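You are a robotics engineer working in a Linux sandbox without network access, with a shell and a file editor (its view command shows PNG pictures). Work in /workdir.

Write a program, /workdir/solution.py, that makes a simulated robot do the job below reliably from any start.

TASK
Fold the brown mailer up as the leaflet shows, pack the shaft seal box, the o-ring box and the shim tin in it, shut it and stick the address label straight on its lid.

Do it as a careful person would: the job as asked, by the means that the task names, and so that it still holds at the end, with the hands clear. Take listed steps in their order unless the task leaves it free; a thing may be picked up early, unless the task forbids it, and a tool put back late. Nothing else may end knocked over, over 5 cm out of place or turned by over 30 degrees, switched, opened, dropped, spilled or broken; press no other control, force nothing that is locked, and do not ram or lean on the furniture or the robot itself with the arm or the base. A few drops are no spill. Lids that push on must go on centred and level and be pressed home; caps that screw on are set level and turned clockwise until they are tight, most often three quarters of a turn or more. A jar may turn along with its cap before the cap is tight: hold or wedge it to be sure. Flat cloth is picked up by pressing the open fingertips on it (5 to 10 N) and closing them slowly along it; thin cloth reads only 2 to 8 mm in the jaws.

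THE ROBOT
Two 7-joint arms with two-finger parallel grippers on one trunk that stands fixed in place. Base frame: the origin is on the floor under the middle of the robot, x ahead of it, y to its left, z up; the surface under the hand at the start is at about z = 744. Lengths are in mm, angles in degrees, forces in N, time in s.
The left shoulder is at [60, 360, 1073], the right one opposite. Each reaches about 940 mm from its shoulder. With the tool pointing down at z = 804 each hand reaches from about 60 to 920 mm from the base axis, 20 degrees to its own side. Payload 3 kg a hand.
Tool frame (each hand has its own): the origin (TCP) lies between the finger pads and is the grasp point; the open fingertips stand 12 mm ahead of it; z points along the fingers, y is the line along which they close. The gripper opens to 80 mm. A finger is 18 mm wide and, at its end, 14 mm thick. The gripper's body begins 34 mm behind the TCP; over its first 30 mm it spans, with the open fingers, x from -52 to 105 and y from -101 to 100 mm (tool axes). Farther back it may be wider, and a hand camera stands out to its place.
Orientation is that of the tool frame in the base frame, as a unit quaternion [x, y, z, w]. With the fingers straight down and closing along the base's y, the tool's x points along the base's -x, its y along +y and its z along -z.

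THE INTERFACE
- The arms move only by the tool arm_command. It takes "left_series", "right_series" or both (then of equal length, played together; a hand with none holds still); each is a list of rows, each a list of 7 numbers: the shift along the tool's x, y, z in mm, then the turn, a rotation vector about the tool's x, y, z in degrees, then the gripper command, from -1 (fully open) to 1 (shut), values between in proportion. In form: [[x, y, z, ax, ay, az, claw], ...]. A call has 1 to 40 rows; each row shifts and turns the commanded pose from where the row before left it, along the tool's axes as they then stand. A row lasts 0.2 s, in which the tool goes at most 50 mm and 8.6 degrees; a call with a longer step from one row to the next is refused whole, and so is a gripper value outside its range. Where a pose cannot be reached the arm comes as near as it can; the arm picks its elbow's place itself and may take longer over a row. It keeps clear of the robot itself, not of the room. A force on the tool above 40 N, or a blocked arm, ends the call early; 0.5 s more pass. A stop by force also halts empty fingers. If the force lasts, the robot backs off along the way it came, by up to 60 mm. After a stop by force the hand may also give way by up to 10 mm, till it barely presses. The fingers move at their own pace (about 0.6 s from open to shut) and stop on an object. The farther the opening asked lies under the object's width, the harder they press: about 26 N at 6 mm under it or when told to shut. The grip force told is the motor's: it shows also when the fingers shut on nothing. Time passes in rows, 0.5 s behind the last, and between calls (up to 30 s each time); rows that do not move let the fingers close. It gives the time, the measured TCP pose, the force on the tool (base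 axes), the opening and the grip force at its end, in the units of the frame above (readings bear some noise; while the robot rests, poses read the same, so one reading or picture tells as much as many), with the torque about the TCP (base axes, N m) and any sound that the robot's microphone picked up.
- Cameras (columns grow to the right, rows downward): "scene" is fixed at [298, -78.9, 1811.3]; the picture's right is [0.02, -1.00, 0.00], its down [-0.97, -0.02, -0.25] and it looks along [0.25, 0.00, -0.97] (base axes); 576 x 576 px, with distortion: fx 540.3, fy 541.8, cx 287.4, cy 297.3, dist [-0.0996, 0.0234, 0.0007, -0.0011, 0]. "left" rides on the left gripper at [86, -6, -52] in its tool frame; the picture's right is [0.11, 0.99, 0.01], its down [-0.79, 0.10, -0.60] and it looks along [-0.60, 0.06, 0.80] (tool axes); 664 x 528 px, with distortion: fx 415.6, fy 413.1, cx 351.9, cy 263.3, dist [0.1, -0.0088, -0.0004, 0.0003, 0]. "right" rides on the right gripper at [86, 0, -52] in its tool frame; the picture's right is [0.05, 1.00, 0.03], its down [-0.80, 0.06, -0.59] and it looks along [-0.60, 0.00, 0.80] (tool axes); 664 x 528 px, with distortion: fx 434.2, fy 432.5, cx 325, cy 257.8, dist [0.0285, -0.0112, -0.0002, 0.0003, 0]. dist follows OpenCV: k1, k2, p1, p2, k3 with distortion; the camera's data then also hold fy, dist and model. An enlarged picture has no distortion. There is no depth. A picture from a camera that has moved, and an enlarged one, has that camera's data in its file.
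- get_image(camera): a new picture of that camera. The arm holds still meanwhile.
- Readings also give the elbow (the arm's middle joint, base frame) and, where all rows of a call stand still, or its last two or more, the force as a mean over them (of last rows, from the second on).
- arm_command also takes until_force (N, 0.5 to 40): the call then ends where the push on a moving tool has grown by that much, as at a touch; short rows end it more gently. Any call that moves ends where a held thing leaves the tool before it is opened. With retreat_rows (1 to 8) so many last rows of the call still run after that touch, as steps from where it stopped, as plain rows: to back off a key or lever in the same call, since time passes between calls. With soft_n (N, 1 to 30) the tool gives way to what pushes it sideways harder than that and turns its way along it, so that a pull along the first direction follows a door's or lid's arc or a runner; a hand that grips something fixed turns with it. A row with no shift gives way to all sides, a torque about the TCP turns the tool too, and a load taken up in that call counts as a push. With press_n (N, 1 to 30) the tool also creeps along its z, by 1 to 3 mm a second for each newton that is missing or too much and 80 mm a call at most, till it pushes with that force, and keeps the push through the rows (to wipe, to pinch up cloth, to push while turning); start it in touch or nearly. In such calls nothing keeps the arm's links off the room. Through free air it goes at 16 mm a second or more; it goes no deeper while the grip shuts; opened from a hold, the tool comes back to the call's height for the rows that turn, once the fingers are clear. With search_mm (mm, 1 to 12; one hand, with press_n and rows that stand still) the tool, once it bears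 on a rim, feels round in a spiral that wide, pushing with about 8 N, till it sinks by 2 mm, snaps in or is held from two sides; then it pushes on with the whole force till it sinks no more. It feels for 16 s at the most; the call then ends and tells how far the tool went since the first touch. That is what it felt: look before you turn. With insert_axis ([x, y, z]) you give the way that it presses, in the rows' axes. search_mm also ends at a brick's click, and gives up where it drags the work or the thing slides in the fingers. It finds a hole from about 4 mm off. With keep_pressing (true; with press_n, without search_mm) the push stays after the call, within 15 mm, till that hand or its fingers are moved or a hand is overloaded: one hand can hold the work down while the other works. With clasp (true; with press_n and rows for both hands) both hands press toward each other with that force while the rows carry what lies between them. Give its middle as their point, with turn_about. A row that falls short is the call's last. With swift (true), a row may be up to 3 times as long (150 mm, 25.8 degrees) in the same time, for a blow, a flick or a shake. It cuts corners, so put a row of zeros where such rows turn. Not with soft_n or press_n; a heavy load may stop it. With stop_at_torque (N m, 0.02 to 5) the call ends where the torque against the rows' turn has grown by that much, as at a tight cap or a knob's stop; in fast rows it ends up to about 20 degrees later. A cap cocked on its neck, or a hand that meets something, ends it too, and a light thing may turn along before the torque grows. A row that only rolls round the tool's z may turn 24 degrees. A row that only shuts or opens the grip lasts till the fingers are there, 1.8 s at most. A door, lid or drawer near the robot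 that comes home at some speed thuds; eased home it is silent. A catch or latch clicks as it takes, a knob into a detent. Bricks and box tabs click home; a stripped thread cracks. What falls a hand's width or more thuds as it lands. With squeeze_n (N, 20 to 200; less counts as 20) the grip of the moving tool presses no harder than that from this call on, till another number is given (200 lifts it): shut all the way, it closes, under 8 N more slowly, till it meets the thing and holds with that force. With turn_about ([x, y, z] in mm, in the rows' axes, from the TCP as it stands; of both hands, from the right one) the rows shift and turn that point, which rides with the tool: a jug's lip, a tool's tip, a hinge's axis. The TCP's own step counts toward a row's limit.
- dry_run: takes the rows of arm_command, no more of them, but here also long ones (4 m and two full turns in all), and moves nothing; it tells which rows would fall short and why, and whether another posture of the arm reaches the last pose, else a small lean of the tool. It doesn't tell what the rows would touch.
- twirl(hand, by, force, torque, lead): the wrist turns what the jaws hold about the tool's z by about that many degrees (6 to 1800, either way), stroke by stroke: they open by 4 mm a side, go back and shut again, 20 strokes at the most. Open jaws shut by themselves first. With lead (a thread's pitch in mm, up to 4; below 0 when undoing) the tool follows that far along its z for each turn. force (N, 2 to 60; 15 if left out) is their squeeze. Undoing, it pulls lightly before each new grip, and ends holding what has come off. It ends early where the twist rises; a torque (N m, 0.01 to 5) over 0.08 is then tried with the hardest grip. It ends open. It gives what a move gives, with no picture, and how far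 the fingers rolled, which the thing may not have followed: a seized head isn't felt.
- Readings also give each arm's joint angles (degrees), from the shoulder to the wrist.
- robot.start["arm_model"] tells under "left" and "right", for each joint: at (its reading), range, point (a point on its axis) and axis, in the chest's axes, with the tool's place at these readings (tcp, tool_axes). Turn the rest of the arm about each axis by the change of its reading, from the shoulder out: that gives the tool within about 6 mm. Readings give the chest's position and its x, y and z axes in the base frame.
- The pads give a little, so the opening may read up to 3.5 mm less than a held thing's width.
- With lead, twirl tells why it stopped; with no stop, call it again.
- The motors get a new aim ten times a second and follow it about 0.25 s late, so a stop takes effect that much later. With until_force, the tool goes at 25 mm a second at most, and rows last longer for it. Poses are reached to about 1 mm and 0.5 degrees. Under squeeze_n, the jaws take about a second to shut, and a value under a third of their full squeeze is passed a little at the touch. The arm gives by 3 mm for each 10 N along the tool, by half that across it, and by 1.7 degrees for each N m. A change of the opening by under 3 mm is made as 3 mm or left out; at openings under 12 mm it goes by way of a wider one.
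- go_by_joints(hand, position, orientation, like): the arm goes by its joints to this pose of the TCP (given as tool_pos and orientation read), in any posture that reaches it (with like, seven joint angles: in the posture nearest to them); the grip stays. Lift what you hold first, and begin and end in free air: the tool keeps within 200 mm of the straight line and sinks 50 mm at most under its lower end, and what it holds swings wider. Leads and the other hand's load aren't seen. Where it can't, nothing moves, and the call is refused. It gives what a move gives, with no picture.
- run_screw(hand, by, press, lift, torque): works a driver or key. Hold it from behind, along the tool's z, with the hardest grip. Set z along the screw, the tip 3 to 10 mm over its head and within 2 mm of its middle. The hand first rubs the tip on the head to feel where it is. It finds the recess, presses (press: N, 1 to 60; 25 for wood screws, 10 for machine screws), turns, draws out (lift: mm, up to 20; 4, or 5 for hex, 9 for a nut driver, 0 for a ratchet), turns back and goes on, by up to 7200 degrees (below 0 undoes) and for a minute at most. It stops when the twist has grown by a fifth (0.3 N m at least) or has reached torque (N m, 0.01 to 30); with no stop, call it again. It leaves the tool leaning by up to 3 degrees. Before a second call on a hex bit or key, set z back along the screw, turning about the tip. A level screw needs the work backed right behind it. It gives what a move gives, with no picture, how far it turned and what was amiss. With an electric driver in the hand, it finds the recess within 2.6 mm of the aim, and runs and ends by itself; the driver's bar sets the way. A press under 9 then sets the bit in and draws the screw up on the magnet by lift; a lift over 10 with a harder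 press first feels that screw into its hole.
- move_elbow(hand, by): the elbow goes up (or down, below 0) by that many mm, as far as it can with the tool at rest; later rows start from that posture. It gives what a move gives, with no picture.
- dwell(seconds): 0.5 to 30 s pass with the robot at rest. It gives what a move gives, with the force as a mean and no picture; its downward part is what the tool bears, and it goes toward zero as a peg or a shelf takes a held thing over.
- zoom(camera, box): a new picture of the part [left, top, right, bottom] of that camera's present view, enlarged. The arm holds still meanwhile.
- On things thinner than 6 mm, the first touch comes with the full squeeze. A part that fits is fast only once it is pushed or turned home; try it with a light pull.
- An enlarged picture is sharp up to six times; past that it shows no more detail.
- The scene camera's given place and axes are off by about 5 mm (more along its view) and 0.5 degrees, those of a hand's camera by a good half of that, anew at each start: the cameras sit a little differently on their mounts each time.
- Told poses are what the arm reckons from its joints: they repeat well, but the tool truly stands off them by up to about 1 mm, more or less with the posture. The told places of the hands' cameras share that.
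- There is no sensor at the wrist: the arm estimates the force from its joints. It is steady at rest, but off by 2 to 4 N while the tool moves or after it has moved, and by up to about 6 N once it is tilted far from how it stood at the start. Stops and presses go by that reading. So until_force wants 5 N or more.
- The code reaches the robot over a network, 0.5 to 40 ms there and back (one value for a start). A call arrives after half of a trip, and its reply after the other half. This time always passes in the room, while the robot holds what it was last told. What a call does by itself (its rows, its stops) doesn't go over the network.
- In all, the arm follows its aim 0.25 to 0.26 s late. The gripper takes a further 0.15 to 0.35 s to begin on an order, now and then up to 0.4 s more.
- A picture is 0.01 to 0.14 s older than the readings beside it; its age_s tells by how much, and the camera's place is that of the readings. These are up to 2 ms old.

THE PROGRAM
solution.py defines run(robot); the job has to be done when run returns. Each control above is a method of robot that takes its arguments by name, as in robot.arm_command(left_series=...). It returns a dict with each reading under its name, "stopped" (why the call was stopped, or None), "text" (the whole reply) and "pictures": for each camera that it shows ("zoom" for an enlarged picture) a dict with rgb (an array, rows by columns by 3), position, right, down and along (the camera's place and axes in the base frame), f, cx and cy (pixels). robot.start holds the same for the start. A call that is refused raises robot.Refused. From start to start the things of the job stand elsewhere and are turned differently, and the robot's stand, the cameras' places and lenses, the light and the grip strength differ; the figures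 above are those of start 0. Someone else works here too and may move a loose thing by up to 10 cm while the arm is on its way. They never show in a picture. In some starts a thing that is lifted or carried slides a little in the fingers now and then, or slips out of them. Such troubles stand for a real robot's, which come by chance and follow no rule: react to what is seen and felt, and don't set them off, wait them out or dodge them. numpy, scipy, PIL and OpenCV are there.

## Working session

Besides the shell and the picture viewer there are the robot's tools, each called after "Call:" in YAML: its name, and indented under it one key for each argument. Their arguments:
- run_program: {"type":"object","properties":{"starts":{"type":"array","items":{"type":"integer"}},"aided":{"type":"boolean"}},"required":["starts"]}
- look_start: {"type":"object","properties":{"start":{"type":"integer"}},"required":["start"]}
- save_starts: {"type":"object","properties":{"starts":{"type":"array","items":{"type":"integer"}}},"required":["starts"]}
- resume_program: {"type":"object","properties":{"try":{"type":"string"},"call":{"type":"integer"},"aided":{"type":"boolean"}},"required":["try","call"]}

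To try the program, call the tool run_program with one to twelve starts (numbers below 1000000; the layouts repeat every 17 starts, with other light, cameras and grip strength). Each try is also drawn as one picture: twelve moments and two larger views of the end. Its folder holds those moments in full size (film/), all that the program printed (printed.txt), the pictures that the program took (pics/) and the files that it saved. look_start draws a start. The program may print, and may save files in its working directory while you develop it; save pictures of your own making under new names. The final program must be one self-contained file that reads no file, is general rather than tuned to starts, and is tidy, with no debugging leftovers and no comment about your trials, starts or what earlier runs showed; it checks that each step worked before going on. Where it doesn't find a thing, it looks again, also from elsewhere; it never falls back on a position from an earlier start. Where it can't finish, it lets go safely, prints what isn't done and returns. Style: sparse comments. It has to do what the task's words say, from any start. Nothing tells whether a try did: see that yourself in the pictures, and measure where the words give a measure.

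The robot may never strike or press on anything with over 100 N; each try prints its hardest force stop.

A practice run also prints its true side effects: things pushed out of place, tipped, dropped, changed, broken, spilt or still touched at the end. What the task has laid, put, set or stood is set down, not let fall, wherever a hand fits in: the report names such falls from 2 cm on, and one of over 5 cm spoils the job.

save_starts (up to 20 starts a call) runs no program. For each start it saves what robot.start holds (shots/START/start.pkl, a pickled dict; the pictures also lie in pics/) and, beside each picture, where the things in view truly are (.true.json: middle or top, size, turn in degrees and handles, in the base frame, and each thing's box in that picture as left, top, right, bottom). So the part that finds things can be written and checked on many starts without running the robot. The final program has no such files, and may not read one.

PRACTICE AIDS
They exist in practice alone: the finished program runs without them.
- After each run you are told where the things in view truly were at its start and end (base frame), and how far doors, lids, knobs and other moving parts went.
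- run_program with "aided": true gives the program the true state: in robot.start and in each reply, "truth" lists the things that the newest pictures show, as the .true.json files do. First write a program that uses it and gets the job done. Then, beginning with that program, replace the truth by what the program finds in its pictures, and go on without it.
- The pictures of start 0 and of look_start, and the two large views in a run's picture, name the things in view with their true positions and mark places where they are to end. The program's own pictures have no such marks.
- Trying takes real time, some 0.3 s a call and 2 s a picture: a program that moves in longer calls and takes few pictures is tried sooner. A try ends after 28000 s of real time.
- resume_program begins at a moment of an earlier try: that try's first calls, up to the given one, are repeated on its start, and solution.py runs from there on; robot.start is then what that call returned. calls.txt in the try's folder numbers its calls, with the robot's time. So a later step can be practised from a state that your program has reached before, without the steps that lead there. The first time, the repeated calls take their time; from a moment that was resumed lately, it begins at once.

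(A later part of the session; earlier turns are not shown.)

Call:
run_program:
  starts: [830028,830029,830030,830031,830032,830033,830034,830035,830036,830037,830038,830039]
  aided: false

```text
start 830028: the program ran to its end; ended at 1168 s after 776 calls; force stops 0; side effects: none; picture: runs/134_start830028/film.png
truly, at the start (base frame, mm): brown mailer middle [557.0, -10.0, 749.0], turned 43.0 degrees; shaft seal box middle [350.0, 300.0, 757.0], turned 125.0 degrees; brown mailer inside top [555.0, -7.0, 751.0], turned 43.0 degrees; o-ring box middle [479.0, 342.0, 757.0], turned 1.0 degrees; shim tin middle [562.0, 287.0, 757.0], turned 91.0 degrees; address label middle [513.0, -346.0, 823.0], turned -117.0 degrees; brown mailer left front ear middle [533.0, -154.0, 749.0], turned to -0.0 degrees (shut 90.0, open 0.0); label feeder middle [549.0, -364.0, 785.0], turned -117.0 degrees; brown mailer left outer wall middle [466.0, -95.0, 749.0], turned to -0.0 degrees (shut 90.0, open 0.0); brown mailer left wall top middle [440.0, -119.0, 749.0], turned to 0.0 degrees (shut 90.0, open 0.0); brown mailer left inner wall middle [415.0, -142.0, 749.0], turned to 0.0 degrees (shut 90.0, open 0.0); brown mailer front wall middle [619.0, -76.0, 749.0], turned to 0.0 degrees (shut 90.0, open 0.0); brown mailer right lid wing middle [513.0, 194.0, 749.0], turned to 0.0 degrees (shut 90.0, open 0.0); brown mailer left back ear middle [412.0, -23.0, 749.0], turned to 0.0 degrees (shut 90.0, open 0.0); mailer leaflet middle [840.0, -211.0, 881.0], turned -95.0 degrees; brown mailer right back ear middle [582.0, 134.0, 749.0], turned to 0.0 degrees (shut 90.0, open 0.0)
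truly, at the end (base frame, mm): brown mailer middle [498.0, -55.0, 749.0], turned -106.0 degrees; address label middle [492.0, -73.0, 812.0], turned -106.0 degrees; label feeder middle [549.0, -364.0, 785.0], turned -117.0 degrees; brown mailer left wall top middle [522.0, 32.0, 813.0], turned to 81.0 degrees (shut 90.0, open 0.0); brown mailer right wall top middle [474.0, -142.0, 813.0], turned to 82.9 degrees (shut 90.0, open 0.0); brown mailer left outer wall middle [523.0, 35.0, 781.0], turned to 89.6 degrees (shut 90.0, open 0.0); brown mailer left lid wing middle [520.0, 24.0, 787.0], turned to 90.4 degrees (shut 90.0, open 0.0); brown mailer left inner wall middle [521.0, 29.0, 782.0], turned to 98.3 degrees (shut 90.0, open 0.0); brown mailer right outer wall middle [473.0, -145.0, 781.0], turned to 89.6 degrees (shut 90.0, open 0.0); brown mailer right lid wing middle [477.0, -133.0, 787.0], turned to 90.7 degrees (shut 90.0, open 0.0); brown mailer right inner wall middle [475.0, -138.0, 782.0], turned to 96.4 degrees (shut 90.0, open 0.0); brown mailer lid middle [498.0, -55.0, 810.0], turned to 91.1 degrees (shut 90.0, open 0.0); brown mailer front wall middle [441.0, -39.0, 781.0], turned to 89.2 degrees (shut 90.0, open 0.0); brown mailer tuck flap middle [444.0, -39.0, 780.0], turned to 88.5 degrees (shut 90.0, open 0.0); brown mailer back wall middle [554.0, -70.0, 781.0], turned to 91.2 degrees (shut 90.0, open 0.0); mailer leaflet middle [840.0, -211.0, 881.0], turned -95.0 degrees
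truly, parts that move: brown mailer left front ear turns from 90 (shut) to 0 (open) degrees: -0 at the start, -0 to 152.6 on the way, 89.5 at the end; brown mailer left outer wall turns from 90 (shut) to 0 (open) degrees: -0 at the start, -0.2 to 90.4 on the way, 89.6 at the end; brown mailer left wall top turns from 90 (shut) to 0 (open) degrees: 0 at the start, -0.2 to 98.4 on the way, 81 at the end; brown mailer left inner wall turns from 90 (shut) to 0 (open) degrees: 0 at the start, 0 to 110.3 on the way, 98.3 at the end; brown mailer front wall turns from 90 (shut) to 0 (open) degrees: 0 at the start, 0 to 127.3 on the way, 89.2 at the end; brown mailer right lid wing turns from 90 (shut) to 0 (open) degrees: 0 at the start, 0 to 154.5 on the way, 90.7 at the end; brown mailer left back ear turns from 90 (shut) to 0 (open) degrees: 0 at the start, -30 to 157 on the way, 89.5 at the end; brown mailer right back ear turns from 90 (shut) to 0 (open) degrees: 0 at the start, -30 to 153 on the way, 89.5 at the end
Trying to raise the front wall: the shim tin slipped out

start 830029: the program ran to its end; ended at 1022 s after 677 calls; force stops 1, the hardest at 40 N; side effects: none; picture: runs/134_start830029/film.png
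truly, at the start (base frame, mm): brown mailer middle [380.0, -17.0, 735.0], turned -104.0 degrees; shaft seal box middle [433.0, 348.0, 743.0], turned 133.0 degrees; brown mailer inside top [384.0, -18.0, 737.0], turned -104.0 degrees; o-ring box middle [620.0, 299.0, 742.0], turned 139.0 degrees; shim tin middle [624.0, 193.0, 743.0], turned 170.0 degrees; address label middle [527.0, -319.0, 809.0], turned -120.0 degrees; brown mailer tuck flap middle [637.0, -81.0, 735.0], turned to -0.0 degrees (shut 90.0, open 0.0); brown mailer right lid wing middle [529.0, -162.0, 735.0], turned to 0.0 degrees (shut 90.0, open 0.0); mailer leaflet middle [840.0, -123.0, 866.0], turned -86.0 degrees; brown mailer lid middle [554.0, -60.0, 735.0], turned to -0.0 degrees (shut 90.0, open 0.0); label feeder middle [562.0, -339.0, 771.0], turned -120.0 degrees; brown mailer right back ear middle [438.0, -151.0, 735.0], turned to 0.0 degrees (shut 90.0, open 0.0); brown mailer back wall middle [468.0, -39.0, 735.0], turned to -0.0 degrees (shut 90.0, open 0.0); brown mailer left lid wing middle [580.0, 42.0, 735.0], turned to 0.0 degrees (shut 90.0, open 0.0); brown mailer left back ear middle [494.0, 74.0, 735.0], turned to 0.0 degrees (shut 90.0, open 0.0); brown mailer left inner wall middle [427.0, 172.0, 735.0], turned to 0.0 degrees (shut 90.0, open 0.0)
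truly, at the end (base frame, mm): brown mailer middle [495.0, -50.0, 735.0], turned -106.0 degrees; address label middle [490.0, -69.0, 798.0], turned -105.0 degrees; label feeder middle [561.0, -340.0, 771.0], turned -120.0 degrees; brown mailer left wall top middle [519.0, 37.0, 798.0], turned to 87.6 degrees (shut 90.0, open 0.0); brown mailer right wall top middle [471.0, -137.0, 799.0], turned to 81.0 degrees (shut 90.0, open 0.0); brown mailer left outer wall middle [520.0, 40.0, 767.0], turned to 89.6 degrees (shut 90.0, open 0.0); brown mailer left lid wing middle [518.0, 29.0, 773.0], turned to 89.8 degrees (shut 90.0, open 0.0); brown mailer left inner wall middle [518.0, 33.0, 768.0], turned to 91.8 degrees (shut 90.0, open 0.0); brown mailer right outer wall middle [470.0, -140.0, 767.0], turned to 89.6 degrees (shut 90.0, open 0.0); brown mailer right lid wing middle [473.0, -129.0, 773.0], turned to 89.8 degrees (shut 90.0, open 0.0); brown mailer right inner wall middle [472.0, -133.0, 768.0], turned to 98.3 degrees (shut 90.0, open 0.0); brown mailer lid middle [495.0, -50.0, 796.0], turned to 91.1 degrees (shut 90.0, open 0.0); brown mailer front wall middle [438.0, -34.0, 766.0], turned to 89.2 degrees (shut 90.0, open 0.0); brown mailer tuck flap middle [441.0, -34.0, 766.0], turned to 88.5 degrees (shut 90.0, open 0.0); brown mailer back wall middle [551.0, -66.0, 767.0], turned to 91.2 degrees (shut 90.0, open 0.0)
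truly, parts that move: brown mailer tuck flap turns from 90 (shut) to 0 (open) degrees: -0 at the start, -0.6 to 133.5 on the way, 88.5 at the end; brown mailer right lid wing turns from 90 (shut) to 0 (open) degrees: 0 at the start, 0 to 153.6 on the way, 89.8 at the end; brown mailer lid turns from 90 (shut) to 0 (open) degrees: -0 at the start, -117.5 to 91.5 on the way, 91.1 at the end; brown mailer right back ear turns from 90 (shut) to 0 (open) degrees: 0 at the start, -34.2 to 149.3 on the way, 89.5 at the end; brown mailer back wall turns from 90 (shut) to 0 (open) degrees: -0 at the start, -0.1 to 149.8 on the way, 91.2 at the end; brown mailer left lid wing turns from 90 (shut) to 0 (open) degrees: 0 at the start, -0.5 to 154.7 on the way, 89.8 at the end; brown mailer left back ear turns from 90 (shut) to 0 (open) degrees: 0 at the start, -34.2 to 153 on the way, 89.5 at the end; brown mailer left inner wall turns from 90 (shut) to 0 (open) degrees: 0 at the start, 0 to 110 on the way, 91.8 at the end
Trying to raise the back wall: the o-ring box is not gripped

start 830030: the program ran to its end; ended at 1046 s after 716 calls; force stops 0; side effects: none; picture: runs/134_start830030/film.png
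truly, at the start (base frame, mm): brown mailer middle [452.0, -5.0, 744.0], turned -112.0 degrees; shaft seal box middle [406.0, 226.0, 751.0], turned -11.0 degrees; brown mailer inside top [456.0, -6.0, 745.0], turned -112.0 degrees; o-ring box middle [679.0, 152.0, 751.0], turned -105.0 degrees; shim tin middle [357.0, 166.0, 751.0], turned 19.0 degrees; address label middle [581.0, -270.0, 817.0], turned -96.0 degrees; label feeder middle [621.0, -275.0, 780.0], turned -96.0 degrees; brown mailer right back ear middle [491.0, -146.0, 744.0], turned to 0.0 degrees (shut 90.0, open 0.0); brown mailer right lid wing middle [579.0, -170.0, 744.0], turned to 0.0 degrees (shut 90.0, open 0.0); brown mailer right wall top middle [392.0, -153.0, 744.0], turned to 0.0 degrees (shut 90.0, open 0.0); brown mailer right inner wall middle [379.0, -184.0, 744.0], turned to 0.0 degrees (shut 90.0, open 0.0); brown mailer right outer wall middle [405.0, -120.0, 744.0], turned to -0.0 degrees (shut 90.0, open 0.0); brown mailer left inner wall middle [526.0, 175.0, 744.0], turned to 0.0 degrees (shut 90.0, open 0.0); brown mailer back wall middle [536.0, -39.0, 744.0], turned to -0.0 degrees (shut 90.0, open 0.0); brown mailer lid middle [618.0, -73.0, 744.0], turned to -0.0 degrees (shut 90.0, open 0.0); brown mailer left wall top middle [513.0, 143.0, 744.0], turned to 0.0 degrees (shut 90.0, open 0.0)
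truly, at the end (base frame, mm): brown mailer middle [528.0, 7.0, 744.0], turned -106.0 degrees; address label middle [522.0, -11.0, 806.0], turned -107.0 degrees; label feeder middle [621.0, -275.0, 780.0], turned -96.0 degrees; brown mailer left wall top middle [553.0, 94.0, 807.0], turned to 81.8 degrees (shut 90.0, open 0.0); brown mailer right wall top middle [502.0, -79.0, 807.0], turned to 82.8 degrees (shut 90.0, open 0.0); brown mailer left front ear middle [521.0, 103.0, 774.0], turned to 89.5 degrees (shut 90.0, open 0.0); brown mailer left outer wall middle [554.0, 97.0, 776.0], turned to 89.6 degrees (shut 90.0, open 0.0); brown mailer left lid wing middle [552.0, 86.0, 781.0], turned to 89.2 degrees (shut 90.0, open 0.0); brown mailer left inner wall middle [552.0, 90.0, 777.0], turned to 97.5 degrees (shut 90.0, open 0.0); brown mailer right outer wall middle [501.0, -83.0, 776.0], turned to 89.6 degrees (shut 90.0, open 0.0); brown mailer right lid wing middle [505.0, -72.0, 781.0], turned to 89.7 degrees (shut 90.0, open 0.0); brown mailer right inner wall middle [503.0, -76.0, 777.0], turned to 96.5 degrees (shut 90.0, open 0.0); brown mailer lid middle [528.0, 7.0, 804.0], turned to 91.3 degrees (shut 90.0, open 0.0); brown mailer front wall middle [471.0, 24.0, 775.0], turned to 89.4 degrees (shut 90.0, open 0.0); brown mailer tuck flap middle [474.0, 23.0, 774.0], turned to 88.3 degrees (shut 90.0, open 0.0); brown mailer back wall middle [584.0, -9.0, 775.0], turned to 91.0 degrees (shut 90.0, open 0.0)
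truly, parts that move: brown mailer right back ear turns from 90 (shut) to 0 (open) degrees: 0 at the start, -35.4 to 151.2 on the way, 89.5 at the end; brown mailer right lid wing turns from 90 (shut) to 0 (open) degrees: 0 at the start, 0 to 152.4 on the way, 89.7 at the end; brown mailer right wall top turns from 90 (shut) to 0 (open) degrees: 0 at the start, -0.1 to 98 on the way, 82.8 at the end; brown mailer right inner wall turns from 90 (shut) to 0 (open) degrees: 0 at the start, -0.1 to 109.9 on the way, 96.5 at the end; brown mailer right outer wall turns from 90 (shut) to 0 (open) degrees: -0 at the start, -0 to 90.4 on the way, 89.6 at the end; brown mailer left inner wall turns from 90 (shut) to 0 (open) degrees: 0 at the start, 0 to 108.8 on the way, 97.5 at the end; brown mailer back wall turns from 90 (shut) to 0 (open) degrees: -0 at the start, -0 to 150.1 on the way, 91 at the end; brown mailer lid turns from 90 (shut) to 0 (open) degrees: -0 at the start, -114.9 to 91.5 on the way, 91.3 at the end

start 830031: the program ran to its end; ended at 977 s after 642 calls; force stops 1, the hardest at 40 N; side effects: none; picture: runs/134_start830031/film.png
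truly, at the start (base frame, mm): brown mailer middle [525.0, -54.0, 751.0], turned -77.0 degrees; shaft seal box middle [713.0, 213.0, 759.0], turned -62.0 degrees; brown mailer inside top [529.0, -53.0, 753.0], turned -77.0 degrees; o-ring box middle [592.0, 296.0, 758.0], turned 131.0 degrees; shim tin middle [374.0, 261.0, 758.0], turned -72.0 degrees; address label middle [678.0, -276.0, 825.0], turned -94.0 degrees; brown mailer right inner wall middle [570.0, -243.0, 751.0], turned to 0.0 degrees (shut 90.0, open 0.0); brown mailer right wall top middle [562.0, -209.0, 751.0], turned to 0.0 degrees (shut 90.0, open 0.0); brown mailer right outer wall middle [554.0, -175.0, 751.0], turned to -0.0 degrees (shut 90.0, open 0.0); brown mailer right front ear middle [465.0, -187.0, 751.0], turned to -0.0 degrees (shut 90.0, open 0.0); label feeder middle [718.0, -279.0, 787.0], turned -94.0 degrees; brown mailer right back ear middle [639.0, -147.0, 751.0], turned to 0.0 degrees (shut 90.0, open 0.0); brown mailer front wall middle [437.0, -74.0, 751.0], turned to 0.0 degrees (shut 90.0, open 0.0); brown mailer back wall middle [614.0, -33.0, 751.0], turned to -0.0 degrees (shut 90.0, open 0.0); brown mailer right lid wing middle [725.0, -115.0, 751.0], turned to 0.0 degrees (shut 90.0, open 0.0); brown mailer left inner wall middle [481.0, 135.0, 751.0], turned to 0.0 degrees (shut 90.0, open 0.0)
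truly, at the end (base frame, mm): brown mailer middle [526.0, 40.0, 751.0], turned -105.0 degrees; address label middle [521.0, 22.0, 814.0], turned -105.0 degrees; brown mailer left wall top middle [550.0, 127.0, 814.0], turned to 84.8 degrees (shut 90.0, open 0.0); brown mailer right wall top middle [502.0, -47.0, 815.0], turned to 80.8 degrees (shut 90.0, open 0.0); brown mailer left front ear middle [518.0, 136.0, 782.0], turned to 89.5 degrees (shut 90.0, open 0.0); brown mailer left outer wall middle [551.0, 130.0, 783.0], turned to 89.6 degrees (shut 90.0, open 0.0); brown mailer left lid wing middle [548.0, 119.0, 788.0], turned to 89.1 degrees (shut 90.0, open 0.0); brown mailer left inner wall middle [549.0, 123.0, 784.0], turned to 94.5 degrees (shut 90.0, open 0.0); brown mailer right outer wall middle [501.0, -50.0, 783.0], turned to 89.6 degrees (shut 90.0, open 0.0); brown mailer right lid wing middle [505.0, -39.0, 788.0], turned to 89.3 degrees (shut 90.0, open 0.0); label feeder middle [718.0, -278.0, 787.0], turned -94.0 degrees; brown mailer right inner wall middle [503.0, -43.0, 784.0], turned to 98.5 degrees (shut 90.0, open 0.0); brown mailer right front ear middle [470.0, -38.0, 782.0], turned to 89.5 degrees (shut 90.0, open 0.0); brown mailer lid middle [526.0, 40.0, 812.0], turned to 91.1 degrees (shut 90.0, open 0.0); brown mailer front wall middle [469.0, 56.0, 782.0], turned to 89.2 degrees (shut 90.0, open 0.0); brown mailer tuck flap middle [472.0, 55.0, 781.0], turned to 88.5 degrees (shut 90.0, open 0.0)
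truly, parts that move: brown mailer right inner wall turns from 90 (shut) to 0 (open) degrees: 0 at the start, 0 to 109 on the way, 98.5 at the end; brown mailer right wall top turns from 90 (shut) to 0 (open) degrees: 0 at the start, -0.1 to 97.7 on the way, 80.8 at the end; brown mailer right outer wall turns from 90 (shut) to 0 (open) degrees: -0 at the start, -0.2 to 90.4 on the way, 89.6 at the end; brown mailer right front ear turns from 90 (shut) to 0 (open) degrees: -0 at the start, -0 to 151.5 on the way, 89.5 at the end; brown mailer right back ear turns from 90 (shut) to 0 (open) degrees: 0 at the start, -34.6 to 150 on the way, 89.5 at the end; brown mailer front wall turns from 90 (shut) to 0 (open) degrees: 0 at the start, 0 to 127.4 on the way, 89.2 at the end; brown mailer back wall turns from 90 (shut) to 0 (open) degrees: -0 at the start, -0 to 149.9 on the way, 91.2 at the end; brown mailer right lid wing turns from 90 (shut) to 0 (open) degrees: 0 at the start, 0 to 151.6 on the way, 89.3 at the end

start 830032: the program ran to its end; ended at 1004 s after 681 calls; force stops 0; side effects: none; picture: runs/134_start830032/film.png
truly, at the start (base frame, mm): brown mailer middle [514.0, 74.0, 741.0], turned -38.0 degrees; shaft seal box middle [426.0, 507.0, 748.0], turned 66.0 degrees; brown mailer inside top [516.0, 77.0, 743.0], turned -38.0 degrees; o-ring box middle [595.0, 405.0, 749.0], turned 22.0 degrees; shim tin middle [422.0, 332.0, 749.0], turned -151.0 degrees; address label middle [715.0, -159.0, 815.0], turned -78.0 degrees; brown mailer right wall top middle [640.0, -25.0, 741.0], turned to 0.0 degrees (shut 90.0, open 0.0); brown mailer right outer wall middle [612.0, -3.0, 741.0], turned to -0.0 degrees (shut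 90.0, open 0.0); brown mailer right inner wall middle [667.0, -46.0, 741.0], turned to 0.0 degrees (shut 90.0, open 0.0); brown mailer right back ear middle [660.0, 73.0, 741.0], turned to 0.0 degrees (shut 90.0, open 0.0); brown mailer right front ear middle [550.0, -68.0, 741.0], turned to -0.0 degrees (shut 90.0, open 0.0); label feeder middle [754.0, -151.0, 777.0], turned -78.0 degrees; brown mailer back wall middle [570.0, 145.0, 741.0], turned to -0.0 degrees (shut 90.0, open 0.0); brown mailer right lid wing middle [708.0, 151.0, 741.0], turned to 0.0 degrees (shut 90.0, open 0.0); brown mailer front wall middle [458.0, 3.0, 741.0], turned to 0.0 degrees (shut 90.0, open 0.0); brown mailer left back ear middle [478.0, 216.0, 741.0], turned to 0.0 degrees (shut 90.0, open 0.0)
truly, at the end (base frame, mm): brown mailer middle [497.0, 130.0, 741.0], turned -120.0 degrees; address label middle [486.0, 114.0, 804.0], turned -120.0 degrees; brown mailer left wall top middle [543.0, 208.0, 805.0], turned to 80.7 degrees (shut 90.0, open 0.0); brown mailer left front ear middle [514.0, 225.0, 772.0], turned to 89.5 degrees (shut 90.0, open 0.0); brown mailer right wall top middle [452.0, 53.0, 805.0], turned to 80.4 degrees (shut 90.0, open 0.0); brown mailer left lid wing middle [539.0, 201.0, 779.0], turned to 89.3 degrees (shut 90.0, open 0.0); brown mailer left outer wall middle [545.0, 211.0, 773.0], turned to 89.6 degrees (shut 90.0, open 0.0); brown mailer left inner wall middle [541.0, 205.0, 774.0], turned to 98.5 degrees (shut 90.0, open 0.0); brown mailer right outer wall middle [450.0, 50.0, 773.0], turned to 89.6 degrees (shut 90.0, open 0.0); brown mailer right lid wing middle [456.0, 60.0, 779.0], turned to 91.2 degrees (shut 90.0, open 0.0); brown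 mailer right inner wall middle [453.0, 56.0, 775.0], turned to 98.8 degrees (shut 90.0, open 0.0); brown mailer lid middle [497.0, 130.0, 802.0], turned to 91.1 degrees (shut 90.0, open 0.0); brown mailer front wall middle [446.0, 161.0, 773.0], turned to 89.2 degrees (shut 90.0, open 0.0); brown mailer tuck flap middle [449.0, 159.0, 772.0], turned to 88.5 degrees (shut 90.0, open 0.0); label feeder middle [754.0, -151.0, 777.0], turned -78.0 degrees; brown mailer back wall middle [548.0, 101.0, 773.0], turned to 91.2 degrees (shut 90.0, open 0.0)
truly, parts that move: brown mailer right wall top turns from 90 (shut) to 0 (open) degrees: 0 at the start, 0 to 98.8 on the way, 80.4 at the end; brown mailer right outer wall turns from 90 (shut) to 0 (open) degrees: -0 at the start, -0.4 to 90.4 on the way, 89.6 at the end; brown mailer right inner wall turns from 90 (shut) to 0 (open) degrees: 0 at the start, 0 to 109.7 on the way, 98.8 at the end; brown mailer right back ear turns from 90 (shut) to 0 (open) degrees: 0 at the start, -31.9 to 151 on the way, 89.5 at the end; brown mailer right front ear turns from 90 (shut) to 0 (open) degrees: -0 at the start, -0 to 154.2 on the way, 89.5 at the end; brown mailer back wall turns from 90 (shut) to 0 (open) degrees: -0 at the start, -0 to 149.2 on the way, 91.2 at the end; brown mailer right lid wing turns from 90 (shut) to 0 (open) degrees: 0 at the start, 0 to 154.8 on the way, 91.2 at the end; brown mailer front wall turns from 90 (shut) to 0 (open) degrees: 0 at the start, 0 to 127.6 on the way, 89.2 at the end
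Trying to raise the front wall: the shim tin is not gripped

start 830033: the program ran to its end; ended at 972 s after 644 calls; force stops 0; side effects: none; picture: runs/134_start830033/film.png
truly, at the start (base frame, mm): brown mailer middle [427.0, 191.0, 745.0], turned -91.0 degrees; shaft seal box middle [556.0, 434.0, 752.0], turned 62.0 degrees; brown mailer inside top [431.0, 191.0, 746.0], turned -91.0 degrees; o-ring box middle [361.0, 470.0, 751.0], turned 55.0 degrees; shim tin middle [445.0, 505.0, 752.0], turned -96.0 degrees; address label middle [456.0, -200.0, 818.0], turned -78.0 degrees; brown mailer left inner wall middle [429.0, 385.0, 745.0], turned to 0.0 degrees (shut 90.0, open 0.0); brown mailer right outer wall middle [425.0, 66.0, 745.0], turned to -0.0 degrees (shut 90.0, open 0.0); brown mailer right wall top middle [425.0, 31.0, 745.0], turned to 0.0 degrees (shut 90.0, open 0.0); brown mailer left wall top middle [428.0, 350.0, 745.0], turned to 0.0 degrees (shut 90.0, open 0.0); brown mailer right inner wall middle [425.0, -4.0, 745.0], turned to 0.0 degrees (shut 90.0, open 0.0); brown mailer right front ear middle [336.0, 75.0, 745.0], turned to -0.0 degrees (shut 90.0, open 0.0); brown mailer right back ear middle [515.0, 73.0, 745.0], turned to 0.0 degrees (shut 90.0, open 0.0); brown mailer left outer wall middle [428.0, 316.0, 745.0], turned to -0.0 degrees (shut 90.0, open 0.0); brown mailer left front ear middle [339.0, 308.0, 745.0], turned to -0.0 degrees (shut 90.0, open 0.0); brown mailer front wall middle [336.0, 191.0, 745.0], turned to 0.0 degrees (shut 90.0, open 0.0)
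truly, at the end (base frame, mm): brown mailer middle [530.0, 40.0, 745.0], turned -105.0 degrees; address label middle [523.0, 21.0, 807.0], turned -106.0 degrees; label feeder middle [496.0, -192.0, 781.0], turned -78.0 degrees; brown mailer left wall top middle [554.0, 128.0, 808.0], turned to 81.4 degrees (shut 90.0, open 0.0); brown mailer right wall top middle [507.0, -47.0, 808.0], turned to 80.5 degrees (shut 90.0, open 0.0); brown mailer left outer wall middle [555.0, 131.0, 776.0], turned to 89.6 degrees (shut 90.0, open 0.0); brown mailer left lid wing middle [552.0, 120.0, 782.0], turned to 89.1 degrees (shut 90.0, open 0.0); brown mailer left inner wall middle [553.0, 124.0, 778.0], turned to 97.9 degrees (shut 90.0, open 0.0); brown mailer right outer wall middle [506.0, -50.0, 776.0], turned to 89.6 degrees (shut 90.0, open 0.0); brown mailer right lid wing middle [509.0, -38.0, 782.0], turned to 91.4 degrees (shut 90.0, open 0.0); brown mailer right inner wall middle [508.0, -43.0, 778.0], turned to 98.7 degrees (shut 90.0, open 0.0); brown mailer lid middle [530.0, 40.0, 805.0], turned to 91.2 degrees (shut 90.0, open 0.0); brown mailer front wall middle [473.0, 56.0, 776.0], turned to 89.3 degrees (shut 90.0, open 0.0); brown mailer tuck flap middle [476.0, 55.0, 775.0], turned to 88.4 degrees (shut 90.0, open 0.0); brown mailer back wall middle [586.0, 25.0, 776.0], turned to 91.1 degrees (shut 90.0, open 0.0); mailer leaflet middle [873.0, 226.0, 876.0], turned -84.0 degrees
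truly, parts that move: brown mailer left inner wall turns from 90 (shut) to 0 (open) degrees: 0 at the start, 0 to 108.7 on the way, 97.9 at the end; brown mailer right outer wall turns from 90 (shut) to 0 (open) degrees: -0 at the start, -0.2 to 90.4 on the way, 89.6 at the end; brown mailer right wall top turns from 90 (shut) to 0 (open) degrees: 0 at the start, 0 to 98.1 on the way, 80.5 at the end; brown mailer left wall top turns from 90 (shut) to 0 (open) degrees: 0 at the start, -0.2 to 98.2 on the way, 81.4 at the end; brown mailer right inner wall turns from 90 (shut) to 0 (open) degrees: 0 at the start, 0 to 108.6 on the way, 98.7 at the end; brown mailer right front ear turns from 90 (shut) to 0 (open) degrees: -0 at the start, -0 to 153.7 on the way, 89.5 at the end; brown mailer right back ear turns from 90 (shut) to 0 (open) degrees: 0 at the start, -34.9 to 150.8 on the way, 89.5 at the end; brown mailer left outer wall turns from 90 (shut) to 0 (open) degrees: -0 at the start, -0 to 90.2 on the way, 89.6 at the end

start 830034: the program ran to its end; ended at 1012 s after 664 calls; force stops 0; side effects: none; picture: runs/134_start830034/film.png
truly, at the start (base frame, mm): brown mailer middle [428.0, 21.0, 747.0], turned -133.0 degrees; shaft seal box middle [662.0, 98.0, 755.0], turned -39.0 degrees; brown mailer inside top [431.0, 19.0, 749.0], turned -133.0 degrees; o-ring box middle [685.0, 197.0, 754.0], turned 125.0 degrees; shim tin middle [495.0, 338.0, 754.0], turned -146.0 degrees; address label middle [561.0, -312.0, 821.0], turned -131.0 degrees; brown mailer right lid wing middle [489.0, -178.0, 747.0], turned to 0.0 degrees (shut 90.0, open 0.0); brown mailer lid middle [560.0, -100.0, 747.0], turned to -0.0 degrees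 (shut 90.0, open 0.0); brown mailer tuck flap middle [623.0, -158.0, 747.0], turned to -0.0 degrees (shut 90.0, open 0.0); label feeder middle [592.0, -338.0, 783.0], turned -131.0 degrees; brown mailer right back ear middle [415.0, -124.0, 747.0], turned to 0.0 degrees (shut 90.0, open 0.0); brown mailer left inner wall middle [559.0, 164.0, 747.0], turned to 0.0 degrees (shut 90.0, open 0.0); brown mailer left front ear middle [441.0, 167.0, 747.0], turned to -0.0 degrees (shut 90.0, open 0.0); brown mailer back wall middle [495.0, -40.0, 747.0], turned to -0.0 degrees (shut 90.0, open 0.0); brown mailer left wall top middle [536.0, 139.0, 747.0], turned to 0.0 degrees (shut 90.0, open 0.0); brown mailer left outer wall middle [513.0, 113.0, 747.0], turned to -0.0 degrees (shut 90.0, open 0.0)
truly, at the end (base frame, mm): brown mailer middle [525.0, 39.0, 747.0], turned -105.0 degrees; address label middle [520.0, 19.0, 810.0], turned -105.0 degrees; label feeder middle [592.0, -338.0, 783.0], turned -131.0 degrees; brown mailer left wall top middle [549.0, 126.0, 810.0], turned to 87.3 degrees (shut 90.0, open 0.0); brown mailer right wall top middle [502.0, -48.0, 811.0], turned to 79.9 degrees (shut 90.0, open 0.0); brown mailer left front ear middle [517.0, 135.0, 778.0], turned to 89.5 degrees (shut 90.0, open 0.0); brown mailer left outer wall middle [550.0, 129.0, 779.0], turned to 89.6 degrees (shut 90.0, open 0.0); brown mailer left lid wing middle [548.0, 118.0, 784.0], turned to 89.1 degrees (shut 90.0, open 0.0); brown mailer left inner wall middle [548.0, 122.0, 779.0], turned to 92.1 degrees (shut 90.0, open 0.0); brown mailer right outer wall middle [501.0, -51.0, 779.0], turned to 89.6 degrees (shut 90.0, open 0.0); brown mailer right lid wing middle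 [504.0, -40.0, 784.0], turned to 92.0 degrees (shut 90.0, open 0.0); brown mailer right inner wall middle [503.0, -44.0, 780.0], turned to 99.3 degrees (shut 90.0, open 0.0); brown mailer right front ear middle [470.0, -39.0, 778.0], turned to 89.5 degrees (shut 90.0, open 0.0); brown mailer lid middle [526.0, 39.0, 808.0], turned to 91.1 degrees (shut 90.0, open 0.0); brown mailer front wall middle [468.0, 55.0, 778.0], turned to 89.2 degrees (shut 90.0, open 0.0); brown mailer tuck flap middle [471.0, 54.0, 777.0], turned to 88.5 degrees (shut 90.0, open 0.0)
truly, parts that move: brown mailer right lid wing turns from 90 (shut) to 0 (open) degrees: 0 at the start, 0 to 156.4 on the way, 92 at the end; brown mailer lid turns from 90 (shut) to 0 (open) degrees: -0 at the start, -117 to 91.5 on the way, 91.1 at the end; brown mailer tuck flap turns from 90 (shut) to 0 (open) degrees: -0 at the start, -0.8 to 133.3 on the way, 88.5 at the end; brown mailer right back ear turns from 90 (shut) to 0 (open) degrees: 0 at the start, -34.7 to 152.8 on the way, 89.5 at the end; brown mailer left inner wall turns from 90 (shut) to 0 (open) degrees: 0 at the start, 0 to 109 on the way, 92.1 at the end; brown mailer left front ear turns from 90 (shut) to 0 (open) degrees: -0 at the start, -0.1 to 151.8 on the way, 89.5 at the end; brown mailer back wall turns from 90 (shut) to 0 (open) degrees: -0 at the start, -0 to 149.9 on the way, 91.2 at the end; brown mailer left wall top turns from 90 (shut) to 0 (open) degrees: 0 at the start, -0.2 to 99 on the way, 87.3 at the end

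start 830035: the program ran to its end; ended at 972 s after 641 calls; force stops 1, the hardest at 40 N; side effects: none; picture: runs/134_start830035/film.png
truly, at the start (base frame, mm): brown mailer middle [544.0, -34.0, 748.0], turned -107.0 degrees; shaft seal box middle [747.0, 170.0, 756.0], turned 139.0 degrees; brown mailer inside top [548.0, -35.0, 750.0], turned -107.0 degrees; o-ring box middle [519.0, 348.0, 756.0], turned 135.0 degrees; shim tin middle [700.0, 289.0, 756.0], turned 71.0 degrees; address label middle [570.0, -322.0, 822.0], turned -106.0 degrees; brown mailer right wall top middle [497.0, -186.0, 748.0], turned to 0.0 degrees (shut 90.0, open 0.0); brown mailer right inner wall middle [486.0, -219.0, 748.0], turned to 0.0 degrees (shut 90.0, open 0.0); label feeder middle [609.0, -333.0, 784.0], turned -106.0 degrees; brown mailer right outer wall middle [507.0, -153.0, 748.0], turned to -0.0 degrees (shut 90.0, open 0.0); brown mailer right back ear middle [595.0, -171.0, 748.0], turned to 0.0 degrees (shut 90.0, open 0.0); brown mailer left inner wall middle [602.0, 152.0, 748.0], turned to 0.0 degrees (shut 90.0, open 0.0); brown mailer left wall top middle [592.0, 119.0, 748.0], turned to 0.0 degrees (shut 90.0, open 0.0); brown mailer left front ear middle [494.0, 104.0, 748.0], turned to -0.0 degrees (shut 90.0, open 0.0); brown mailer right lid wing middle [685.0, -188.0, 748.0], turned to 0.0 degrees (shut 90.0, open 0.0); brown mailer left outer wall middle [582.0, 86.0, 748.0], turned to -0.0 degrees (shut 90.0, open 0.0)
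truly, at the end (base frame, mm): brown mailer middle [534.0, 8.0, 748.0], turned -106.0 degrees; address label middle [528.0, -11.0, 811.0], turned -106.0 degrees; label feeder middle [609.0, -333.0, 784.0], turned -106.0 degrees; brown mailer left wall top middle [559.0, 95.0, 812.0], turned to 82.2 degrees (shut 90.0, open 0.0); brown mailer right wall top middle [510.0, -78.0, 812.0], turned to 80.6 degrees (shut 90.0, open 0.0); brown mailer left front ear middle [527.0, 104.0, 779.0], turned to 89.5 degrees (shut 90.0, open 0.0); brown mailer left outer wall middle [560.0, 98.0, 780.0], turned to 89.6 degrees (shut 90.0, open 0.0); brown mailer left lid wing middle [557.0, 87.0, 786.0], turned to 89.8 degrees (shut 90.0, open 0.0); brown mailer left inner wall middle [558.0, 92.0, 781.0], turned to 97.1 degrees (shut 90.0, open 0.0); brown mailer right outer wall middle [509.0, -82.0, 780.0], turned to 89.6 degrees (shut 90.0, open 0.0); brown mailer right lid wing middle [513.0, -71.0, 786.0], turned to 89.1 degrees (shut 90.0, open 0.0); brown mailer right inner wall middle [511.0, -75.0, 781.0], turned to 98.6 degrees (shut 90.0, open 0.0); brown mailer lid middle [535.0, 8.0, 809.0], turned to 91.3 degrees (shut 90.0, open 0.0); brown mailer front wall middle [477.0, 24.0, 780.0], turned to 89.4 degrees (shut 90.0, open 0.0); brown mailer tuck flap middle [480.0, 24.0, 779.0], turned to 88.3 degrees (shut 90.0, open 0.0); brown mailer back wall middle [591.0, -7.0, 780.0], turned to 91.0 degrees (shut 90.0, open 0.0)
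truly, parts that move: brown mailer right wall top turns from 90 (shut) to 0 (open) degrees: 0 at the start, 0 to 96.9 on the way, 80.6 at the end; brown mailer right inner wall turns from 90 (shut) to 0 (open) degrees: 0 at the start, 0 to 110 on the way, 98.6 at the end; brown mailer right outer wall turns from 90 (shut) to 0 (open) degrees: -0 at the start, -0 to 90.4 on the way, 89.6 at the end; brown mailer right back ear turns from 90 (shut) to 0 (open) degrees: 0 at the start, -34.2 to 150.6 on the way, 89.5 at the end; brown mailer left inner wall turns from 90 (shut) to 0 (open) degrees: 0 at the start, 0 to 103.9 on the way, 97.1 at the end; brown mailer left wall top turns from 90 (shut) to 0 (open) degrees: 0 at the start, -0.2 to 98.1 on the way, 82.2 at the end; brown mailer left front ear turns from 90 (shut) to 0 (open) degrees: -0 at the start, -0 to 152.4 on the way, 89.5 at the end; brown mailer right lid wing turns from 90 (shut) to 0 (open) degrees: 0 at the start, 0 to 150.9 on the way, 89.1 at the end
Trying to fold and lock the right side: the o-ring box slipped out

start 830036: the program ran to its end; ended at 948 s after 619 calls; force stops 0; side effects: none; picture: runs/134_start830036/film.png
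truly, at the start (base frame, mm): brown mailer middle [562.0, -6.0, 743.0], turned -120.0 degrees; shaft seal box middle [830.0, 296.0, 750.0], turned 180.0 degrees; brown mailer inside top [566.0, -8.0, 744.0], turned -120.0 degrees; o-ring box middle [757.0, 395.0, 750.0], turned -178.0 degrees; shim tin middle [783.0, 175.0, 749.0], turned -115.0 degrees; address label middle [566.0, -310.0, 816.0], turned -92.0 degrees; brown mailer right back ear middle [580.0, -151.0, 743.0], turned to 0.0 degrees (shut 90.0, open 0.0); label feeder middle [606.0, -312.0, 779.0], turned -92.0 degrees; brown mailer right wall top middle [481.0, -144.0, 743.0], turned to 0.0 degrees (shut 90.0, open 0.0); brown mailer right inner wall middle [464.0, -173.0, 743.0], turned to 0.0 degrees (shut 90.0, open 0.0); brown mailer right outer wall middle [499.0, -114.0, 743.0], turned to -0.0 degrees (shut 90.0, open 0.0); brown mailer right lid wing middle [664.0, -188.0, 743.0], turned to 0.0 degrees (shut 90.0, open 0.0); brown mailer back wall middle [640.0, -52.0, 743.0], turned to -0.0 degrees (shut 90.0, open 0.0); brown mailer right front ear middle [426.0, -61.0, 743.0], turned to -0.0 degrees (shut 90.0, open 0.0); brown mailer lid middle [717.0, -97.0, 743.0], turned to -0.0 degrees (shut 90.0, open 0.0); brown mailer front wall middle [484.0, 40.0, 743.0], turned to 0.0 degrees (shut 90.0, open 0.0)
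truly, at the end (base frame, mm): brown mailer middle [527.0, 13.0, 743.0], turned -106.0 degrees; address label middle [520.0, -8.0, 805.0], turned -106.0 degrees; label feeder middle [606.0, -312.0, 779.0], turned -92.0 degrees; brown mailer left wall top middle [551.0, 99.0, 806.0], turned to 82.0 degrees (shut 90.0, open 0.0); brown mailer right wall top middle [502.0, -74.0, 806.0], turned to 81.1 degrees (shut 90.0, open 0.0); brown mailer left front ear middle [519.0, 108.0, 773.0], turned to 89.5 degrees (shut 90.0, open 0.0); brown mailer left outer wall middle [552.0, 103.0, 775.0], turned to 89.6 degrees (shut 90.0, open 0.0); brown mailer left lid wing middle [550.0, 92.0, 780.0], turned to 89.1 degrees (shut 90.0, open 0.0); brown mailer left inner wall middle [550.0, 96.0, 776.0], turned to 97.2 degrees (shut 90.0, open 0.0); brown mailer right outer wall middle [501.0, -77.0, 775.0], turned to 89.6 degrees (shut 90.0, open 0.0); brown mailer right lid wing middle [505.0, -67.0, 780.0], turned to 89.1 degrees (shut 90.0, open 0.0); brown mailer right inner wall middle [503.0, -71.0, 776.0], turned to 98.2 degrees (shut 90.0, open 0.0); brown mailer lid middle [527.0, 12.0, 803.0], turned to 91.1 degrees (shut 90.0, open 0.0); brown mailer front wall middle [470.0, 29.0, 774.0], turned to 89.2 degrees (shut 90.0, open 0.0); brown mailer tuck flap middle [472.0, 28.0, 773.0], turned to 88.5 degrees (shut 90.0, open 0.0); brown mailer back wall middle [583.0, -3.0, 774.0], turned to 91.2 degrees (shut 90.0, open 0.0)
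truly, parts that move: brown mailer right back ear turns from 90 (shut) to 0 (open) degrees: 0 at the start, -37.4 to 148.7 on the way, 89.5 at the end; brown mailer right wall top turns from 90 (shut) to 0 (open) degrees: 0 at the start, 0 to 99.1 on the way, 81.1 at the end; brown mailer right inner wall turns from 90 (shut) to 0 (open) degrees: 0 at the start, 0 to 109.2 on the way, 98.2 at the end; brown mailer right outer wall turns from 90 (shut) to 0 (open) degrees: -0 at the start, -0.2 to 90.4 on the way, 89.6 at the end; brown mailer right lid wing turns from 90 (shut) to 0 (open) degrees: 0 at the start, 0 to 150.8 on the way, 89.1 at the end; brown mailer back wall turns from 90 (shut) to 0 (open) degrees: -0 at the start, -0 to 150.6 on the way, 91.2 at the end; brown mailer right front ear turns from 90 (shut) to 0 (open) degrees: -0 at the start, -0 to 153.9 on the way, 89.5 at the end; brown mailer lid turns from 90 (shut) to 0 (open) degrees: -0 at the start, -116.4 to 91.5 on the way, 91.1 at the end

start 830037: the program ran to its end; ended at 1080 s after 714 calls; force stops 0; side effects: none; picture: runs/134_start830037/film.png
truly, at the start (base frame, mm): brown mailer middle [430.0, -71.0, 734.0], turned -106.0 degrees; shaft seal box middle [740.0, 35.0, 741.0], turned 50.0 degrees; brown mailer inside top [434.0, -72.0, 735.0], turned -106.0 degrees; o-ring box middle [686.0, 100.0, 741.0], turned -1.0 degrees; shim tin middle [547.0, 313.0, 741.0], turned -61.0 degrees; address label middle [523.0, -415.0, 807.0], turned -83.0 degrees; brown mailer right lid wing middle [575.0, -221.0, 734.0], turned to 0.0 degrees (shut 90.0, open 0.0); brown mailer right back ear middle [484.0, -207.0, 734.0], turned to 0.0 degrees (shut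 90.0, open 0.0); brown mailer left inner wall middle [483.0, 116.0, 734.0], turned to 0.0 degrees (shut 90.0, open 0.0); label feeder middle [563.0, -410.0, 770.0], turned -83.0 degrees; brown mailer left wall top middle [473.0, 83.0, 734.0], turned to 0.0 degrees (shut 90.0, open 0.0); brown mailer lid middle [603.0, -119.0, 734.0], turned to -0.0 degrees (shut 90.0, open 0.0); brown mailer back wall middle [517.0, -95.0, 734.0], turned to -0.0 degrees (shut 90.0, open 0.0); brown mailer right outer wall middle [396.0, -191.0, 734.0], turned to -0.0 degrees (shut 90.0, open 0.0); brown mailer right wall top middle [387.0, -225.0, 734.0], turned to 0.0 degrees (shut 90.0, open 0.0); brown mailer right inner wall middle [378.0, -258.0, 734.0], turned to 0.0 degrees (shut 90.0, open 0.0)
truly, at the end (base frame, mm): brown mailer middle [496.0, 42.0, 734.0], turned -121.0 degrees; address label middle [486.0, 25.0, 796.0], turned -121.0 degrees; brown mailer left wall top middle [543.0, 119.0, 797.0], turned to 80.6 degrees (shut 90.0, open 0.0); label feeder middle [563.0, -410.0, 770.0], turned -83.0 degrees; brown mailer left front ear middle [514.0, 136.0, 764.0], turned to 89.5 degrees (shut 90.0, open 0.0); brown mailer right wall top middle [449.0, -35.0, 797.0], turned to 80.5 degrees (shut 90.0, open 0.0); brown mailer left lid wing middle [539.0, 112.0, 771.0], turned to 89.8 degrees (shut 90.0, open 0.0); brown mailer left outer wall middle [544.0, 122.0, 766.0], turned to 89.6 degrees (shut 90.0, open 0.0); brown mailer left inner wall middle [541.0, 116.0, 767.0], turned to 98.6 degrees (shut 90.0, open 0.0); brown mailer right outer wall middle [448.0, -38.0, 766.0], turned to 89.6 degrees (shut 90.0, open 0.0); brown mailer right lid wing middle [454.0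, -28.0, 771.0], turned to 92.0 degrees (shut 90.0, open 0.0); brown mailer right inner wall middle [451.0, -32.0, 767.0], turned to 98.8 degrees (shut 90.0, open 0.0); brown mailer lid middle [496.0, 42.0, 794.0], turned to 91.2 degrees (shut 90.0, open 0.0); brown mailer front wall middle [445.0, 73.0, 765.0], turned to 89.3 degrees (shut 90.0, open 0.0); brown mailer tuck flap middle [448.0, 71.0, 764.0], turned to 88.4 degrees (shut 90.0, open 0.0); brown mailer back wall middle [546.0, 12.0, 765.0], turned to 91.1 degrees (shut 90.0, open 0.0)
truly, parts that move: brown mailer right lid wing turns from 90 (shut) to 0 (open) degrees: 0 at the start, 0 to 156.2 on the way, 92 at the end; brown mailer right back ear turns from 90 (shut) to 0 (open) degrees: 0 at the start, -38.2 to 150.8 on the way, 89.5 at the end; brown mailer left inner wall turns from 90 (shut) to 0 (open) degrees: 0 at the start, 0 to 110.2 on the way, 98.6 at the end; brown mailer left wall top turns from 90 (shut) to 0 (open) degrees: 0 at the start, -0.2 to 98.8 on the way, 80.6 at the end; brown mailer lid turns from 90 (shut) to 0 (open) degrees: -0 at the start, -116.5 to 91.3 on the way, 91.2 at the end; brown mailer back wall turns from 90 (shut) to 0 (open) degrees: -0 at the start, -0.1 to 150.8 on the way, 91.1 at the end; brown mailer right outer wall turns from 90 (shut) to 0 (open) degrees: -0 at the start, -0 to 90.4 on the way, 89.6 at the end; brown mailer right wall top turns from 90 (shut) to 0 (open) degrees: 0 at the start, -0.1 to 99 on the way, 80.5 at the end
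Trying to fold and lock the left side: the side wall's tabs did not click home

start 830038: the program ran to its end; ended at 1034 s after 661 calls; force stops 0; side effects: none; picture: runs/134_start830038/film.png
truly, at the start (base frame, mm): brown mailer middle [561.0, -80.0, 739.0], turned -61.0 degrees; shaft seal box middle [776.0, 191.0, 747.0], turned -49.0 degrees; brown mailer inside top [565.0, -78.0, 741.0], turned -61.0 degrees; o-ring box middle [508.0, 229.0, 746.0], turned -28.0 degrees; shim tin middle [658.0, 246.0, 746.0], turned 53.0 degrees; address label middle [679.0, -348.0, 813.0], turned -109.0 degrees; label feeder middle [717.0, -361.0, 775.0], turned -109.0 degrees; brown mailer right inner wall middle [655.0, -249.0, 739.0], turned to 0.0 degrees (shut 90.0, open 0.0); brown mailer right wall top middle [639.0, -219.0, 739.0], turned to 0.0 degrees (shut 90.0, open 0.0); brown mailer right front ear middle [540.0, -224.0, 739.0], turned to -0.0 degrees (shut 90.0, open 0.0); brown mailer right outer wall middle [622.0, -189.0, 739.0], turned to -0.0 degrees (shut 90.0, open 0.0); brown mailer right back ear middle [696.0, -138.0, 739.0], turned to 0.0 degrees (shut 90.0, open 0.0); brown mailer front wall middle [482.0, -123.0, 739.0], turned to 0.0 degrees (shut 90.0, open 0.0); brown mailer left lid wing middle [668.0, 100.0, 739.0], turned to 0.0 degrees (shut 90.0, open 0.0); brown mailer left back ear middle [583.0, 65.0, 739.0], turned to 0.0 degrees (shut 90.0, open 0.0); brown mailer left inner wall middle [467.0, 90.0, 739.0], turned to 0.0 degrees (shut 90.0, open 0.0)
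truly, at the end (base frame, mm): brown mailer middle [529.0, 37.0, 739.0], turned -106.0 degrees; address label middle [522.0, 18.0, 802.0], turned -106.0 degrees; brown mailer left wall top middle [554.0, 124.0, 803.0], turned to 81.6 degrees (shut 90.0, open 0.0); brown mailer right wall top middle [504.0, -50.0, 802.0], turned to 88.3 degrees (shut 90.0, open 0.0); brown mailer left outer wall middle [555.0, 127.0, 771.0], turned to 89.6 degrees (shut 90.0, open 0.0); brown mailer left lid wing middle [552.0, 116.0, 777.0], turned to 89.3 degrees (shut 90.0, open 0.0); brown mailer left inner wall middle [553.0, 120.0, 772.0], turned to 97.7 degrees (shut 90.0, open 0.0); brown mailer right outer wall middle [503.0, -53.0, 771.0], turned to 89.6 degrees (shut 90.0, open 0.0); brown mailer right lid wing middle [506.0, -42.0, 777.0], turned to 90.2 degrees (shut 90.0, open 0.0); brown mailer right inner wall middle [505.0, -46.0, 772.0], turned to 91.1 degrees (shut 90.0, open 0.0); label feeder middle [717.0, -361.0, 775.0], turned -109.0 degrees; brown mailer right front ear middle [472.0, -40.0, 770.0], turned to 89.5 degrees (shut 90.0, open 0.0); brown mailer lid middle [529.0, 37.0, 800.0], turned to 91.1 degrees (shut 90.0, open 0.0); brown mailer front wall middle [471.0, 53.0, 771.0], turned to 89.2 degrees (shut 90.0, open 0.0); brown mailer tuck flap middle [474.0, 53.0, 770.0], turned to 88.5 degrees (shut 90.0, open 0.0); brown mailer back wall middle [585.0, 21.0, 771.0], turned to 91.2 degrees (shut 90.0, open 0.0)
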